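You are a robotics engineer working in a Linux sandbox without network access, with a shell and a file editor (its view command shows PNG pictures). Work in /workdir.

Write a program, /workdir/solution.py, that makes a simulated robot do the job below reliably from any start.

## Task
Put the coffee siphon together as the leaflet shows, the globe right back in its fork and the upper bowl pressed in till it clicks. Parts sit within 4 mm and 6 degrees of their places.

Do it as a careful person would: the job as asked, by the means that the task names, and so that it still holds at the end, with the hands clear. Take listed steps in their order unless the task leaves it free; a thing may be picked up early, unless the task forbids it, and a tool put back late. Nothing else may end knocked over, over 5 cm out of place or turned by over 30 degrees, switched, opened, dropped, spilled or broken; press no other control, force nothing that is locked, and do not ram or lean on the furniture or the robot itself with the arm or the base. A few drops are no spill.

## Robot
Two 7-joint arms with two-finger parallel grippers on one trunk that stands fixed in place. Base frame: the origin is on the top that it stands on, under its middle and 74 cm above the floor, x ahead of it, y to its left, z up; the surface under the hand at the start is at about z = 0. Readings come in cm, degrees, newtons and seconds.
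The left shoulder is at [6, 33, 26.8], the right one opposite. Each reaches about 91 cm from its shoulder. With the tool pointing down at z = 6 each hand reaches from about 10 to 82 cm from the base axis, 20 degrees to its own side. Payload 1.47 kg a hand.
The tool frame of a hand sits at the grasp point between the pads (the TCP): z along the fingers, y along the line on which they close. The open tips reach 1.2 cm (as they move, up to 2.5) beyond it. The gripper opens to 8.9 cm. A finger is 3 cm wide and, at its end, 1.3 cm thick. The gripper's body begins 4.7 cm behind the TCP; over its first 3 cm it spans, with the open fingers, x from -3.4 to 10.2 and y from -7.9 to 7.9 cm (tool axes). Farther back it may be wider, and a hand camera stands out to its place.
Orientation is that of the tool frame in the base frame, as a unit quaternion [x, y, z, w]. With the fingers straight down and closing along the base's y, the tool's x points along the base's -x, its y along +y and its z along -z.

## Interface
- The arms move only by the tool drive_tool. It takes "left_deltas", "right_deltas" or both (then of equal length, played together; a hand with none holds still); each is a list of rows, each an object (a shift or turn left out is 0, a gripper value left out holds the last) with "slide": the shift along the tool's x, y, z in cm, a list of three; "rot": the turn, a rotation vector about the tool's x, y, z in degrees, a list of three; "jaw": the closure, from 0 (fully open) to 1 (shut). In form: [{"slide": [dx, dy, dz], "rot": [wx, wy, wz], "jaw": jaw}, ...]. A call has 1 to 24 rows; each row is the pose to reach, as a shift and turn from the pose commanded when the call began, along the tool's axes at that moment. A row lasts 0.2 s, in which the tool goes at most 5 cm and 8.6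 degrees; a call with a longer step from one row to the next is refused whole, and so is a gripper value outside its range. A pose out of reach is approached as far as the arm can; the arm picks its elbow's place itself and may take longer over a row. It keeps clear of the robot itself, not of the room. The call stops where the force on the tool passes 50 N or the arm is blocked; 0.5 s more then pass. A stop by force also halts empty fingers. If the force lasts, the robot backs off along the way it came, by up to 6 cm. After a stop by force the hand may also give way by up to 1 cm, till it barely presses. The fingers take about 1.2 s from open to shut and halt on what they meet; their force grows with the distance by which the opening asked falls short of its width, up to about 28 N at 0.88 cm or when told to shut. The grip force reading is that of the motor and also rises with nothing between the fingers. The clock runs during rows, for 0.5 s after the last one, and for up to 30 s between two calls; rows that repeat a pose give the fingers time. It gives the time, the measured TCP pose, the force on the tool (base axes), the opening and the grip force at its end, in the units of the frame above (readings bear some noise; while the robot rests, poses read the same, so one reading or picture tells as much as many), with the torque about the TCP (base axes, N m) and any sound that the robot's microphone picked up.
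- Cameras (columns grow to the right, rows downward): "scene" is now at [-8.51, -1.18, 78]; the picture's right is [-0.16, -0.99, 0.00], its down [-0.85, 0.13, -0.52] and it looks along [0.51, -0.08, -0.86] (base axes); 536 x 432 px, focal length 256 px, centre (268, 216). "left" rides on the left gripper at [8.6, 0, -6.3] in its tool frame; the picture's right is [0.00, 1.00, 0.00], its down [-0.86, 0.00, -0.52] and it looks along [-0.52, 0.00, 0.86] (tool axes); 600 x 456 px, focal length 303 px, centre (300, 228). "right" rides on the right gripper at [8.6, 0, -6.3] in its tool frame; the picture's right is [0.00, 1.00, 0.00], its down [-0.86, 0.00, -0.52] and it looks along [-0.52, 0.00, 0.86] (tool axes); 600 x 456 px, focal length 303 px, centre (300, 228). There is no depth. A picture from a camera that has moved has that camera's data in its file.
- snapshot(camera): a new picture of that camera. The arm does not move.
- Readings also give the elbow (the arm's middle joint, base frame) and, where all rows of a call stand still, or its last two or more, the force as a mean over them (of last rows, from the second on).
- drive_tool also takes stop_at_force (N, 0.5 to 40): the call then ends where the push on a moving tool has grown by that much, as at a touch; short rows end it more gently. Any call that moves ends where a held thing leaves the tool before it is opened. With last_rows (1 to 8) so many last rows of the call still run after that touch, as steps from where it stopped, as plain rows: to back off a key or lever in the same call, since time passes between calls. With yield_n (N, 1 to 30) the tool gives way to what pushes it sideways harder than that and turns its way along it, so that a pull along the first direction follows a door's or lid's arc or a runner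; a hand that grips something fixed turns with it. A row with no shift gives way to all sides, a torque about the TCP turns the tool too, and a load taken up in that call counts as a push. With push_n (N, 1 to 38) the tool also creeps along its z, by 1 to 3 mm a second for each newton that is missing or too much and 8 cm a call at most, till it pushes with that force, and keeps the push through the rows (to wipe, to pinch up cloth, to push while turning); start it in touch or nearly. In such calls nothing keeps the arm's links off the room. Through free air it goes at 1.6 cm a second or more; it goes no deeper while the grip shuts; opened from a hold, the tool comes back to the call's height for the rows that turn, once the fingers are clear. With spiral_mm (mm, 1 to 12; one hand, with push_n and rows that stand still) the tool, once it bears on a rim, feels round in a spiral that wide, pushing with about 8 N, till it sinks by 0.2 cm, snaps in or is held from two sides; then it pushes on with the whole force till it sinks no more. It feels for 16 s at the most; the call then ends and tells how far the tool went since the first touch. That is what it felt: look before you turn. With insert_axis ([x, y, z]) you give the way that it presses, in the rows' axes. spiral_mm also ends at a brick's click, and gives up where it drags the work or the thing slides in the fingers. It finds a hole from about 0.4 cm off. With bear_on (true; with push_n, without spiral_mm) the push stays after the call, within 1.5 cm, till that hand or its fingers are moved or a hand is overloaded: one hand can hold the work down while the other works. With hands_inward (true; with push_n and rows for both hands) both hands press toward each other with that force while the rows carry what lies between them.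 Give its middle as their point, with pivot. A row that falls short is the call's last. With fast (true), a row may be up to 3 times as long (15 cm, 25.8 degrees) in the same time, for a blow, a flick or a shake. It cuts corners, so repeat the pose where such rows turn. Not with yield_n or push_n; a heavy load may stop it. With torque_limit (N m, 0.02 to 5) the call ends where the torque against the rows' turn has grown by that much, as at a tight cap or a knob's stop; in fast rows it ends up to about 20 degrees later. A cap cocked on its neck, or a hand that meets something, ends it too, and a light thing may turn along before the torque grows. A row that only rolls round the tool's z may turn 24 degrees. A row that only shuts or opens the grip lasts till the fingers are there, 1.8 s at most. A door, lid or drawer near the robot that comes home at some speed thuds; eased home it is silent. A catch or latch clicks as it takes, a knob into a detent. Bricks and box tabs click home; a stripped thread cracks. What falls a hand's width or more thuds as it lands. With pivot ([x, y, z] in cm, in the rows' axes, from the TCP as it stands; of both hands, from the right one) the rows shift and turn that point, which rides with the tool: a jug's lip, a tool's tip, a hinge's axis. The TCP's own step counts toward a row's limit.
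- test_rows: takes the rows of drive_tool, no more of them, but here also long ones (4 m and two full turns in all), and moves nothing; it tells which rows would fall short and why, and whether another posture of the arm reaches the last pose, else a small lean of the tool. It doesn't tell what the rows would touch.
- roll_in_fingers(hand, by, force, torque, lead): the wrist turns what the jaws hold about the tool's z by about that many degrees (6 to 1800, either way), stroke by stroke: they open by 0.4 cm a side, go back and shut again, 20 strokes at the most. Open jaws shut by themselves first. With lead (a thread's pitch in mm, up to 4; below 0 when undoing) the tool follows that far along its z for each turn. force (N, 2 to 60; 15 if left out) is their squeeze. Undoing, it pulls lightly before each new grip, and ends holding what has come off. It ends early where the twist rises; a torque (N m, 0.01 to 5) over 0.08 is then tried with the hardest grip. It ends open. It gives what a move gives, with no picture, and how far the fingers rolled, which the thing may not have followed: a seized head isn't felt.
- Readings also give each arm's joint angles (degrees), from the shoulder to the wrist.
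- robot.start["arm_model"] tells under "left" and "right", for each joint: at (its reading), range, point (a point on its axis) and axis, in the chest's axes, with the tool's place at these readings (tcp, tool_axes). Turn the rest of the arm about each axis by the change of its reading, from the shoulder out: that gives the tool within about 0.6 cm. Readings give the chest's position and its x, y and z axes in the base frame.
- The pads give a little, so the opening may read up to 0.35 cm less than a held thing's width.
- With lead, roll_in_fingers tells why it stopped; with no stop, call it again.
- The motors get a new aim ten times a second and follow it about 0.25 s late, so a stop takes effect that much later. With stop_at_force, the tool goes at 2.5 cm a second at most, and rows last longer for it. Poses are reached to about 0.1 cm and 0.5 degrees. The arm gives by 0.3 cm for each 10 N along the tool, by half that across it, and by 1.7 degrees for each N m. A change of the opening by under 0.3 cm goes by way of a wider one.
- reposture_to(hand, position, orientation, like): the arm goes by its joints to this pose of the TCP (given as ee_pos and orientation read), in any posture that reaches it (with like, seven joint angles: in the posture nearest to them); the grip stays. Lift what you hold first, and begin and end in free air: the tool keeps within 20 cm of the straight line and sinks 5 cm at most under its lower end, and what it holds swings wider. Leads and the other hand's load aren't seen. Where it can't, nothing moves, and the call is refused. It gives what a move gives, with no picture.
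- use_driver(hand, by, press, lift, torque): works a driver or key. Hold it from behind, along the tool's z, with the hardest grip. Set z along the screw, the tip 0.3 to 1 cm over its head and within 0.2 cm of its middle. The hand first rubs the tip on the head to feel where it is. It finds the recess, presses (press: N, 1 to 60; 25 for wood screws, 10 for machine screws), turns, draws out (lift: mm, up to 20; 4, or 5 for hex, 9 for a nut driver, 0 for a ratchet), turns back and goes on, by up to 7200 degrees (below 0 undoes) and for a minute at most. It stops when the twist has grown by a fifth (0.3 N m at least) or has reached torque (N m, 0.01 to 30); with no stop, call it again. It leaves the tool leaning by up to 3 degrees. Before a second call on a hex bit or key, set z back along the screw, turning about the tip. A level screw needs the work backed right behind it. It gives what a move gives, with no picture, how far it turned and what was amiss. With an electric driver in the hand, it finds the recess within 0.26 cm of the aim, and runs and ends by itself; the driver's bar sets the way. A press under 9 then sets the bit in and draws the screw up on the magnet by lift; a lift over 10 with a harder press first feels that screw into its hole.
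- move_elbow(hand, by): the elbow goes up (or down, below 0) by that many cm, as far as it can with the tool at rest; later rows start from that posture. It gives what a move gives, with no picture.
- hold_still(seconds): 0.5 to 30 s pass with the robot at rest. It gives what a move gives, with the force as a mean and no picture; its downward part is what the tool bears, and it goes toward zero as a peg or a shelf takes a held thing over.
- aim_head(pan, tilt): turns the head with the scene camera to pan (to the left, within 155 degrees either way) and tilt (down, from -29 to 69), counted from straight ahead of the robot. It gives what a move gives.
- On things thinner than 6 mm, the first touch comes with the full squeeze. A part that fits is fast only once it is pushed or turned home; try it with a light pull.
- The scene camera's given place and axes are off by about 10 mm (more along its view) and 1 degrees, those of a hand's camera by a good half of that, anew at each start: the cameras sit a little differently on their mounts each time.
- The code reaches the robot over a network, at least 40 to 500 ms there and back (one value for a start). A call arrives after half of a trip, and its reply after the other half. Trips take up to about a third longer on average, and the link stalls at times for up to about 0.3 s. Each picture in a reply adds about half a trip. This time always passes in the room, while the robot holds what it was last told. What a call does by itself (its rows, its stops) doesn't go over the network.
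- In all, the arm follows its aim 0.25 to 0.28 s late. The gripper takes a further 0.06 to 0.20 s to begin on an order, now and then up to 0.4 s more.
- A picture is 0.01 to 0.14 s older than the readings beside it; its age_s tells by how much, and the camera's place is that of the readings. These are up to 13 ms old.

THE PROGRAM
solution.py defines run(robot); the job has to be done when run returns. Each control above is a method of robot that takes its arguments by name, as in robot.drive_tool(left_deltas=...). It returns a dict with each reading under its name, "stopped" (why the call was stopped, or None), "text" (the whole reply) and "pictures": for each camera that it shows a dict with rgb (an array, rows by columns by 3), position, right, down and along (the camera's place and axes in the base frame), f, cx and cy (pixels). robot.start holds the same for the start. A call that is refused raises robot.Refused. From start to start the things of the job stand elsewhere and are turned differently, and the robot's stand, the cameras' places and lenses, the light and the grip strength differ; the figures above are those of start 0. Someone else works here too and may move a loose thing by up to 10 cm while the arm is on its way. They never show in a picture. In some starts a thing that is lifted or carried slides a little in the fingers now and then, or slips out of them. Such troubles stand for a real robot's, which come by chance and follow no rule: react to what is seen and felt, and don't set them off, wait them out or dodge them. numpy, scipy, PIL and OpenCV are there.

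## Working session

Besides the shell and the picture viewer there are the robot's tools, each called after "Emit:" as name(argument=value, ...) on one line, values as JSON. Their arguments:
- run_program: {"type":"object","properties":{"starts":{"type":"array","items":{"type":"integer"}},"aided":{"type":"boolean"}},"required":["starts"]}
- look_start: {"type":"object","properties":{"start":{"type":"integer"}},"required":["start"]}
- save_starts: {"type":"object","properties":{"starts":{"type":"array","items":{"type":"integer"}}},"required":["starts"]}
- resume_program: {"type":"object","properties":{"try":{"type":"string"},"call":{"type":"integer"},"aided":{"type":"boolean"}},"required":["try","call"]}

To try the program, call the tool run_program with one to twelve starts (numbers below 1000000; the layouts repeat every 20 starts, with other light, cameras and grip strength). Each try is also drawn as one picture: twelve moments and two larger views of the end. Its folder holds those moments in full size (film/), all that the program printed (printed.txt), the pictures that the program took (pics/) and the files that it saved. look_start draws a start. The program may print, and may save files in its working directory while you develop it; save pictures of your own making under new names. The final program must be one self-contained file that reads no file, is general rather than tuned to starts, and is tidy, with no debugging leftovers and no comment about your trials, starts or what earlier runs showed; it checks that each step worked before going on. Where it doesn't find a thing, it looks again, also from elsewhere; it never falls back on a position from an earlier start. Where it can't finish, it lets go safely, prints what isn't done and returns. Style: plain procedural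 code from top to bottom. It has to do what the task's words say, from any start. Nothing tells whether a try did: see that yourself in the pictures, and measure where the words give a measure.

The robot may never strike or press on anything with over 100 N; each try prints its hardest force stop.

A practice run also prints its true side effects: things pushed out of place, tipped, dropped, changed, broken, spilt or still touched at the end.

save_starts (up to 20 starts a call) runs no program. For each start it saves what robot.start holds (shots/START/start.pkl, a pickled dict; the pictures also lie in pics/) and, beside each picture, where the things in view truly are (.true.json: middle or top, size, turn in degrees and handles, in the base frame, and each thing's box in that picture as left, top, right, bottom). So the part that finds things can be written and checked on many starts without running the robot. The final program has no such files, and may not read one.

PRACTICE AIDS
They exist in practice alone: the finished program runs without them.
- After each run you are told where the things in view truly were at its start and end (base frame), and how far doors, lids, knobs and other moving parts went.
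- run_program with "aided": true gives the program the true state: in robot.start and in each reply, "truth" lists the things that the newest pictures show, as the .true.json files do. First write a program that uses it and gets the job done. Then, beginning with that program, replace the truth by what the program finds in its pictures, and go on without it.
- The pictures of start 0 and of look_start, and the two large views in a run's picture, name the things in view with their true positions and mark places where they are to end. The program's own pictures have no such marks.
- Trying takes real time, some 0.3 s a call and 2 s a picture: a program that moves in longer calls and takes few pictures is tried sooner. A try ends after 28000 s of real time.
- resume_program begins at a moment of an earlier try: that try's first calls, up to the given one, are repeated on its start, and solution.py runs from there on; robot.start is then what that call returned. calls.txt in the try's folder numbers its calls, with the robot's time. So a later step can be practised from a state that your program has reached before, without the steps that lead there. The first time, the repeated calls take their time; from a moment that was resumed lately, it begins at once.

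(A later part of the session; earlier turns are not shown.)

Emit:
run_program(starts=[40,41,43,44], aided=true)

```text
start 40: the program ran to its end; ended at 567 s after 337 calls; force stops 0; side effects: none; picture: runs/018_start40/film.png
truly, at the start (base frame, cm): siphon stand middle [36.4, -17.7, 8.9], turned 53.0 degrees; spirit burner middle [44.7, -6.9, 2.3], turned 21.0 degrees; glass globe middle [55.6, -23.6, 5.6], turned 129.0 degrees; filter rod middle [24.0, 10.1, 12.1], turned 128.0 degrees; siphon lid middle [46.2, 5.3, 1.6], turned 172.0 degrees; upper bowl middle [24.9, -5.0, 2.8], turned -155.0 degrees; leaflet middle [39.5, -48.3, 13.3], turned 133.0 degrees; wooden bowl rest middle [26.8, 6.5, 5.2], turned 128.0 degrees
truly, at the end (base frame, cm): siphon stand middle [36.4, -17.7, 8.9], turned 53.0 degrees; spirit burner middle [38.0, -18.8, 3.7], turned 28.0 degrees; glass globe middle [37.9, -18.8, 12.5], turned 155.0 degrees; filter rod middle [37.9, -18.8, 20.6], turned 107.0 degrees; siphon lid middle [49.7, -1.9, 1.6], turned 162.0 degrees; upper bowl middle [37.9, -18.8, 18.4], turned -130.0 degrees; leaflet middle [39.5, -48.3, 13.3], turned 133.0 degrees
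[0.0, 0.1, 0.7] M[-0.03, -0.04, 0.01] z12.35
[230 t400 p42]   brought 0.0 165 w5.87 g27.3 F[-0.1, 0.8, -0.8] M[-0.02, 0.0, 0.0] z36.72
[244 t419 p45]   measure True 3 bowl:0.69/244 globe:0.65/221 slid [ 0.02 -0.   -0.07 -0.8 ] host [0.03 0.1  0.04] err[-0.02  0.05  0.  ] tilt 1.0/1
[253 t429 p47]   measure True 2 bowl:0.58/176 globe:0.57/97 slid [0.15 0.   0.08 0.13] host [-0.02  0.02 -0.02] err[ 0.07 -0.15 -0.02] tilt 0.2/0
[258 t436 p47]     drive_tool right w5.87 g27.4 F[0.4, -0.2, -1.0] M[-0.04, -0.02, -0.02] z24.18 stopped in row 14 (right hand): the force on the tool changed by as much as was asked; the ['heard: snap']
[260 t439 p47]     drive_tool right w5.87 g27.1 F[1.1, 0.1, 4.1] M[-0.09, -0.09, -0.02] z24.14 None []
[261 t440 p47]     drive_tool right w5.87 g27.2 F[-0.1, -0.4, 5.8] M[-0.07, -0.05, -0.06] z24.14 None []
[262 t440 p47]     drive_tool right w5.87 g26.9 F[0.0, -1.4, 3.3] M[-0.09, -0.09, -0.02] z24.14 None []
[262 t440 p47]   insert True w5.87 g26.9 F[0.0, -1.4, 3.3] M[-0.09, -0.09, -0.02] z24.14 off [-0.02  0.1   0.19  0.32  0.18]
[268 t448 p49]   in_place bowl True 2 bowl:0.65/217 [-0.01 -0.09  0.  ] 0.6 err[ 0.09 -0.18 -0.17] tilt 0.6/0
[272 t456 p49] INSTALL rod real 710
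[272 t456 p49]  take rod right cost 2.6 tilt -0 w 3.9
[278 t468 p50]   confirm rod:0.70/57 [-0.02  0.02  0.  ] err[-0.09 -0.   -0.05] tilt 0.0/0
[281 t471 p51]   confirm rod:0.80/67 [ 0.03 -0.01  0.  ] err[-0.05 -0.01 -0.05] tilt 0.0/0
[284 t479 p51]   lifted w1.26 g27.5 F[0.4, -0.9, -0.3] M[0.02, 0.04, 0.01] z27.37
[286 t484 p51]   brought 0.0 180 w1.26 g28.0 F[0.0, 0.3, -1.1] M[0.02, -0.04, -0.01] z43.55
[299 t505 p54]   measure True 3 rod:0.65/216 bowl:0.66/263 slid [-0.    0.   -0.05 -0.16] host [-0.11  0.26  0.07] err[-0.08  0.03 -0.02] tilt 0.1/0
[308 t515 p56]   measure True 2 rod:0.70/129 bowl:0.59/173 slid [ 0.02  0.02 -0.01 -0.08] host [-0.03  0.01 -0.01] err[-0.1   0.04 -0.13] tilt 0.7/1
[313 t522 p56]   insert True w1.26 g28.2 F[0.4, 0.6, -0.1] M[-0.03, 0.02, -0.03] z30.83 off [ 0.13 -0.   -0.06 -0.03 -0.22]
[319 t530 p58]   in_place rod True 2 rod:0.69/97 [-0.15  0.04 -0.22] 0.1 err[-0.18  0.05  0.06] tilt 0.1/0
[324 t540 p58] INSTALL lid real 825
[324 t540 p58]  take lid right cost 2.4 tilt -0 w 4.4
[329 t550 p59]   confirm lid:0.83/104 [-0.    0.03 -0.  ] err[-0.06  0.03 -0.05] tilt 0.0/0
[332 t554 p60]    confirm raised lid:0.02/108
[332 t554 p60] ## Trouble: the lid is not where it was.
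[337 t566 p60] ## Not in place: lid.
[337 t566 p60] real 855

start 41: the program ran to its end; ended at 606 s after 373 calls; force stops 0; side effects: none; picture: runs/018_start41/film.png
truly, at the start (base frame, cm): siphon stand middle [38.5, -21.5, 8.9], turned 65.0 degrees; spirit burner middle [67.1, -32.1, 2.3], turned 18.0 degrees; glass globe middle [55.8, -39.0, 5.6], turned 57.0 degrees; filter rod middle [20.5, 0.2, 12.1], turned 133.0 degrees; siphon lid middle [60.0, -12.9, 1.6], turned -176.0 degrees; upper bowl middle [33.1, -4.4, 2.5], turned -154.0 degrees; wooden bowl rest middle [23.6, -3.1, 5.2], turned 133.0 degrees; leaflet middle [46.2, -59.2, 13.3], turned 133.0 degrees
truly, at the end (base frame, cm): siphon stand middle [38.5, -21.5, 8.9], turned 65.0 degrees; spirit burner middle [40.3, -22.3, 3.7], turned -69.0 degrees; glass globe middle [40.4, -22.3, 12.5], turned 61.0 degrees; siphon lid middle [40.3, -22.3, 29.0], turned -142.0 degrees; upper bowl middle [40.4, -22.3, 18.4], turned -178.0 degrees; leaflet middle [46.2, -59.2, 13.3], turned 133.0 degrees
ool right w5.92 g27.7 F[0.2, -0.2, -1.8] M[0.01, 0.0, 0.02] z26.13 None []
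[258 t425 p48]   insert True w5.92 g27.7 F[0.2, -0.2, -1.8] M[0.01, 0.0, 0.02] z26.13 off [ 0.08 -0.03  0.03 -0.14 -0.09]
[264 t432 p50]   in_place bowl True 2 bowl:0.62/202 [ 0.13 -0.31 -0.06] 1.5 err[ 0.14 -0.26 -0.21] tilt 1.5/0
[269 t441 p50] INSTALL rod real 695
[269 t441 p50]  take rod right cost 1.7 tilt -0 w 3.9
[274 t450 p51]   confirm rod:0.48/55 [ 0.1  0.  -0. ] err[ 0.03 -0.07 -0.05] tilt 0.0/0
[277 t453 p52]   confirm rod:0.51/63 [ 0.01 -0.01 -0.  ] err[ 0.04 -0.09 -0.05] tilt 0.0/0
[280 t462 p52]   lifted w1.22 g28.0 F[-0.2, -0.1, -0.7] M[0.01, -0.01, -0.01] z27.2
[282 t466 p52]   brought 0.0 315 w1.22 g28.1 F[-0.2, -0.2, -0.6] M[0.0, -0.01, 0.01] z43.56
[295 t484 p55]   measure True 3 rod:0.49/232 bowl:0.55/293 slid [ 0.13  0.01 -0.11  0.37] host [-0.2   0.26 -0.02] err[-0.05  0.09 -0.15] tilt 0.5/0
[304 t494 p57]   measure True 2 rod:0.52/141 bowl:0.51/202 slid [ 0.05 -0.01 -0.03 -0.53] host [-0.   -0.01  0.01] err[-0.01  0.07 -0.19] tilt 0.2/0
[309 t502 p57]   insert True w1.22 g27.6 F[0.5, -0.1, -0.2] M[0.01, 0.03, 0.0] z30.85 off [ 0.01 -0.03  0.01 -0.21 -0.01]
[315 t509 p59]   in_place rod True 2 rod:0.56/111 [ 0.03 -0.07 -0.31] 0.6 err[ 0.02 -0.02 -0.07] tilt 0.6/0
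[319 t518 p59] INSTALL lid real 801
[319 t518 p59]  take lid right cost 3.1 tilt -0 w 4.4
[324 t525 p60]   confirm lid:0.79/104 [ 0.1  -0.01 -0.  ] err[ 0.02 -0.07 -0.05] tilt 0.0/0
[327 t530 p61]   confirm lid:0.78/107 [-0.01 -0.   -0.  ] err[ 0.02 -0.07 -0.05] tilt 0.0/0
[330 t538 p61]   lifted w1.86 g27.4 F[0.3, -0.5, 0.3] M[0.02, -0.01, 0.03] z12.06
[332 t542 p61]   brought 0.0 30 w1.86 g27.8 F[-0.4, -1.2, 0.4] M[0.0, 0.0, 0.01] z37.37
[350 t570 p64]   measure True 3 lid:0.39/227 bowl:0.44/293 slid [-0.   -0.04  0.06  0.56] host [-0.06  0.03 -0.  ] err[ 0.07 -0.    0.03] tilt 0.6/0
[356 t580 p66]   measure True 2 lid:0.65/135 bowl:0.43/190 slid [-0.01 -0.    0.01 -0.11] host [-0.  0.  0.] err[ 0.07 -0.01  0.02] tilt 0.2/1
[361 t586 p66]     drive_tool right w1.86 g27.8 F[0.2, -1.0, 0.8] M[-0.04, 0.01, 0.0] z31.49 stopped in row 8 (right hand): the force on the tool changed by as much as was asked; the  []
[362 t588 p66]   insert True w1.86 g27.7 F[-0.4, 0.0, 0.5] M[0.0, -0.02, 0.01] z31.49 off [-0.05  0.    0.12 -0.03  0.01]
[368 t595 p68]   in_place lid True 2 lid:0.78/200 [0.03 0.02 0.12] 0.3 err[ 0.16 -0.07  0.05] tilt 0.3/0
[373 t606 p68] ## The siphon is put together.
[373 t606 p68] real 927

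start 43: the program ran to its end; ended at 229 s after 93 calls; force stops 0; side effects: none; picture: runs/018_start43/film.png
truly, at the start (base frame, cm): siphon stand middle [35.9, -24.0, 8.9], turned -144.0 degrees; spirit burner middle [37.9, -3.2, 2.3], turned -56.0 degrees; glass globe middle [53.1, -31.2, 5.6], turned -174.0 degrees; filter rod middle [23.8, 13.8, 12.1], turned 123.0 degrees; siphon lid middle [49.6, -18.5, 1.6], turned 59.0 degrees; upper bowl middle [33.6, -0.8, 2.5], turned -34.0 degrees; leaflet middle [39.1, -55.4, 13.3], turned 133.0 degrees; wooden bowl rest middle [26.2, 10.1, 5.2], turned 123.0 degrees
truly, at the end (base frame, cm): siphon stand middle [35.9, -24.0, 8.9], turned -144.0 degrees; spirit burner middle [39.4, -19.1, 3.7], turned 26.0 degrees; glass globe middle [53.1, -31.2, 5.6], turned -174.0 degrees; filter rod middle [23.8, 13.8, 12.1], turned 123.0 degrees; siphon lid middle [49.6, -18.5, 1.6], turned 59.0 degrees; upper bowl middle [33.6, -0.8, 2.5], turned -34.0 degrees; wooden bowl rest middle [26.2, 10.1, 5.2], turned 123.0 degrees; leaflet middle [39.1, -55.4, 13.3], turned 133.0 degrees
[47 t82 p9] survey [] stand[ 35.9 -24.    8.9]@0 rest[26.2 10.1  5.2]@0 leaflet[ 38.8 -55.6  13.3]@0 burner[37.9 -3.2  2.3]@0 lid[ 49.6 -18.5   1.5]@0 globe[ 53.1 -31.3   5.6]@0 bowl[33.6 -0.9  2.5]@79 rod[23.8 13.8 12. ]@0 real 116
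[47 t82 p9] INSTALL burner real 116
[47 t82 p9]  take burner right cost 7.0 tilt 42 w 7.5
[52 t109 p10]   confirm burner:0.64/99 bowl:0.67/98 [ 0.01 -0.05 -0.  ] err[ 0.01 -0.06 -0.  ] tilt 0.0/0
[55 t114 p11]   confirm burner:0.67/97 bowl:0.67/85 [-0.01 -0.01 -0.  ] err[ 0.   -0.08 -0.  ] tilt 0.0/0
[58 t124 p11]   lifted w4.88 g27.4 F[0.6, -0.9, -1.2] M[0.03, 0.04, 0.06] z11.49
[59 t127 p11]   brought 2.9 270.0 w4.88 g27.0 F[-0.6, -0.5, -1.4] M[0.03, -0.05, 0.0] z10.16
[76 t164 p14]   measure True 3 burner:0.64/169 stand:0.72/979 slid [ 0.09 -0.04 -0.1  -4.86] host [ 0.11  0.03 -0.03] err[-0.01  0.03 -0.08] tilt 2.1/7
[82 t184 p14] ## Trouble: there is no way to carry the burner on.
[84 t192 p14] ## Trouble: there is no way to carry the burner on.
[86 t198 p14] ## Trouble: there is no way to carry the burner on.
[86 t198 p14] ## Trouble: there is no way to carry the burner on.
[90 t221 p14]     drive_tool right w4.88 g26.7 F[0.0, -0.2, 0.9] M[0.03, 0.01, -0.02] z4.91 stopped in row 7 (right hand): the force on the tool changed by as much as was asked; the  []
[93 t229 p14] ## Not in place: burner, globe, bowl, rod, lid.
[93 t229 p14] real 303

start 44: the program ran to its end; ended at 343 s after 174 calls; force stops 0; side effects: none; picture: runs/018_start44/film.png
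truly, at the start (base frame, cm): siphon stand middle [34.7, -14.9, 8.9], turned 115.0 degrees; spirit burner middle [64.6, -27.0, 2.3], turned -76.0 degrees; glass globe middle [56.1, -16.7, 5.6], turned -74.0 degrees; filter rod middle [26.4, 7.0, 12.1], turned 111.0 degrees; siphon lid middle [50.2, -5.5, 1.6], turned -142.0 degrees; upper bowl middle [22.8, -5.8, 2.5], turned -168.0 degrees; leaflet middle [46.0, -56.8, 13.3], turned 124.0 degrees; wooden bowl rest middle [28.0, 2.8, 5.2], turned 111.0 degrees
truly, at the end (base frame, cm): siphon stand middle [34.7, -14.9, 8.9], turned 115.0 degrees; spirit burner middle [36.5, -14.1, 3.7], turned -52.0 degrees; glass globe middle [36.4, -14.0, 12.5], turned -64.0 degrees; filter rod middle [26.4, 7.0, 12.1], turned 111.0 degrees; siphon lid middle [50.2, -5.5, 1.6], turned -142.0 degrees; upper bowl middle [36.1, 9.1, 2.5], turned -10.0 degrees; wooden bowl rest middle [28.0, 2.8, 5.2], turned 111.0 degrees
3 globe:0.66/297 stand:0.72/1306 slid [ 0.12  0.08 -0.05  0.75] host [ 0.03  0.02 -0.06] err[-0.01  0.07 -0.04] tilt 0.7/1
[129 t242 p25]   measure True 2 globe:0.68/223 stand:0.68/789 slid [-0.1   0.01  0.03 -0.35] host [0.03 0.01 0.01] err[ 0.04  0.02 -0.04] tilt 0.4/1
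[133 t248 p25]     drive_tool right w4.93 g19.6 F[0.2, -0.3, -0.4] M[-0.01, -0.06, 0.01] z19.05 stopped in row 4 (right hand): the force on the tool changed by as much as was asked; the  []
[134 t250 p25]   insert True w4.93 g19.9 F[3.7, -2.3, 0.0] M[-0.03, -0.07, 0.02] z19.06 off [ 0.01  0.   -0.01 -0.19 -0.04]
[140 t257 p27]   in_place globe True 2 globe:0.65/264 [ 0.03 -0.05  0.02] 0.8 err[ 0.1  -0.11 -0.01] tilt 0.8/0
[145 t268 p27] INSTALL bowl real 374
[145 t268 p27]  take bowl right cost 9.5 tilt -90 w 5.7
[152 t290 p28]   confirm bowl:0.68/126 rod:0.00/0 [-0.08  0.1   0.01] err[ 0.06 -0.07  0.05] tilt 77.9/79
[155 t294 p29]   confirm bowl:0.73/130 rod:0.00/0 [ 0.04 -0.03 -0.01] err[ 0.1  -0.1   0.04] tilt 78.1/79
[158 t303 p29]   lifted w2.98 g19.8 F[0.7, 0.4, -1.6] M[-0.05, -0.01, 0.02] z11.65
[161 t306 p29] ## Trouble: reposture_to was refused: it found no way there; nothing moved.
[164 t312 p29] ## Trouble: reposture_to was refused: it found no way there; nothing moved.
[167 t318 p29] ## Trouble: reposture_to was refused: it found no way there; nothing moved.
[168 t318 p29] ## Trouble: reposture_to was refused: it found no way there; nothing moved.
[171 t336 p29]     drive_tool right w2.98 g20.0 F[0.6, 0.0, 0.0] M[-0.04, 0.04, -0.01] z11.44 stopped in row 19 (right hand): the arm was blocked (forearm on something outside); the co ['the right forearm leant on something, up to 53 N', 'hardest press of base, trunk or arm so far: 53 N', 'stops so far: 1']
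[172 t338 p29]     hold_still right w2.98 g20.1 F[0.5, 0.6, -1.4] M[-0.03, 0.04, 0.02] z11.48 None ['the right forearm leant on something, up to 14 N', 'hardest press of base, trunk or arm so far: 53 N', 'stops so far: 1']
[173 t339 p29]     drive_tool right w3.85 g0.1 F[-1.2, 0.2, 0.2] M[-0.02, -0.01, 0.04] z11.36 None ['the right forearm leant on something, up to 14 N', 'hardest press of base, trunk or arm so far: 53 N', 'stops so far: 1']
[174 t343 p29]     drive_tool right w3.85 g0.2 F[-0.7, 0.3, -0.3] M[0.01, -0.01, -0.01] z19.45 None ['the right forearm leant on something, up to 8 N', 'hardest press of base, trunk or arm so far: 53 N', 'stops so far: 1']
[174 t343 p29] ## Not in place: bowl, rod, lid.
[174 t343 p29] real 497
```

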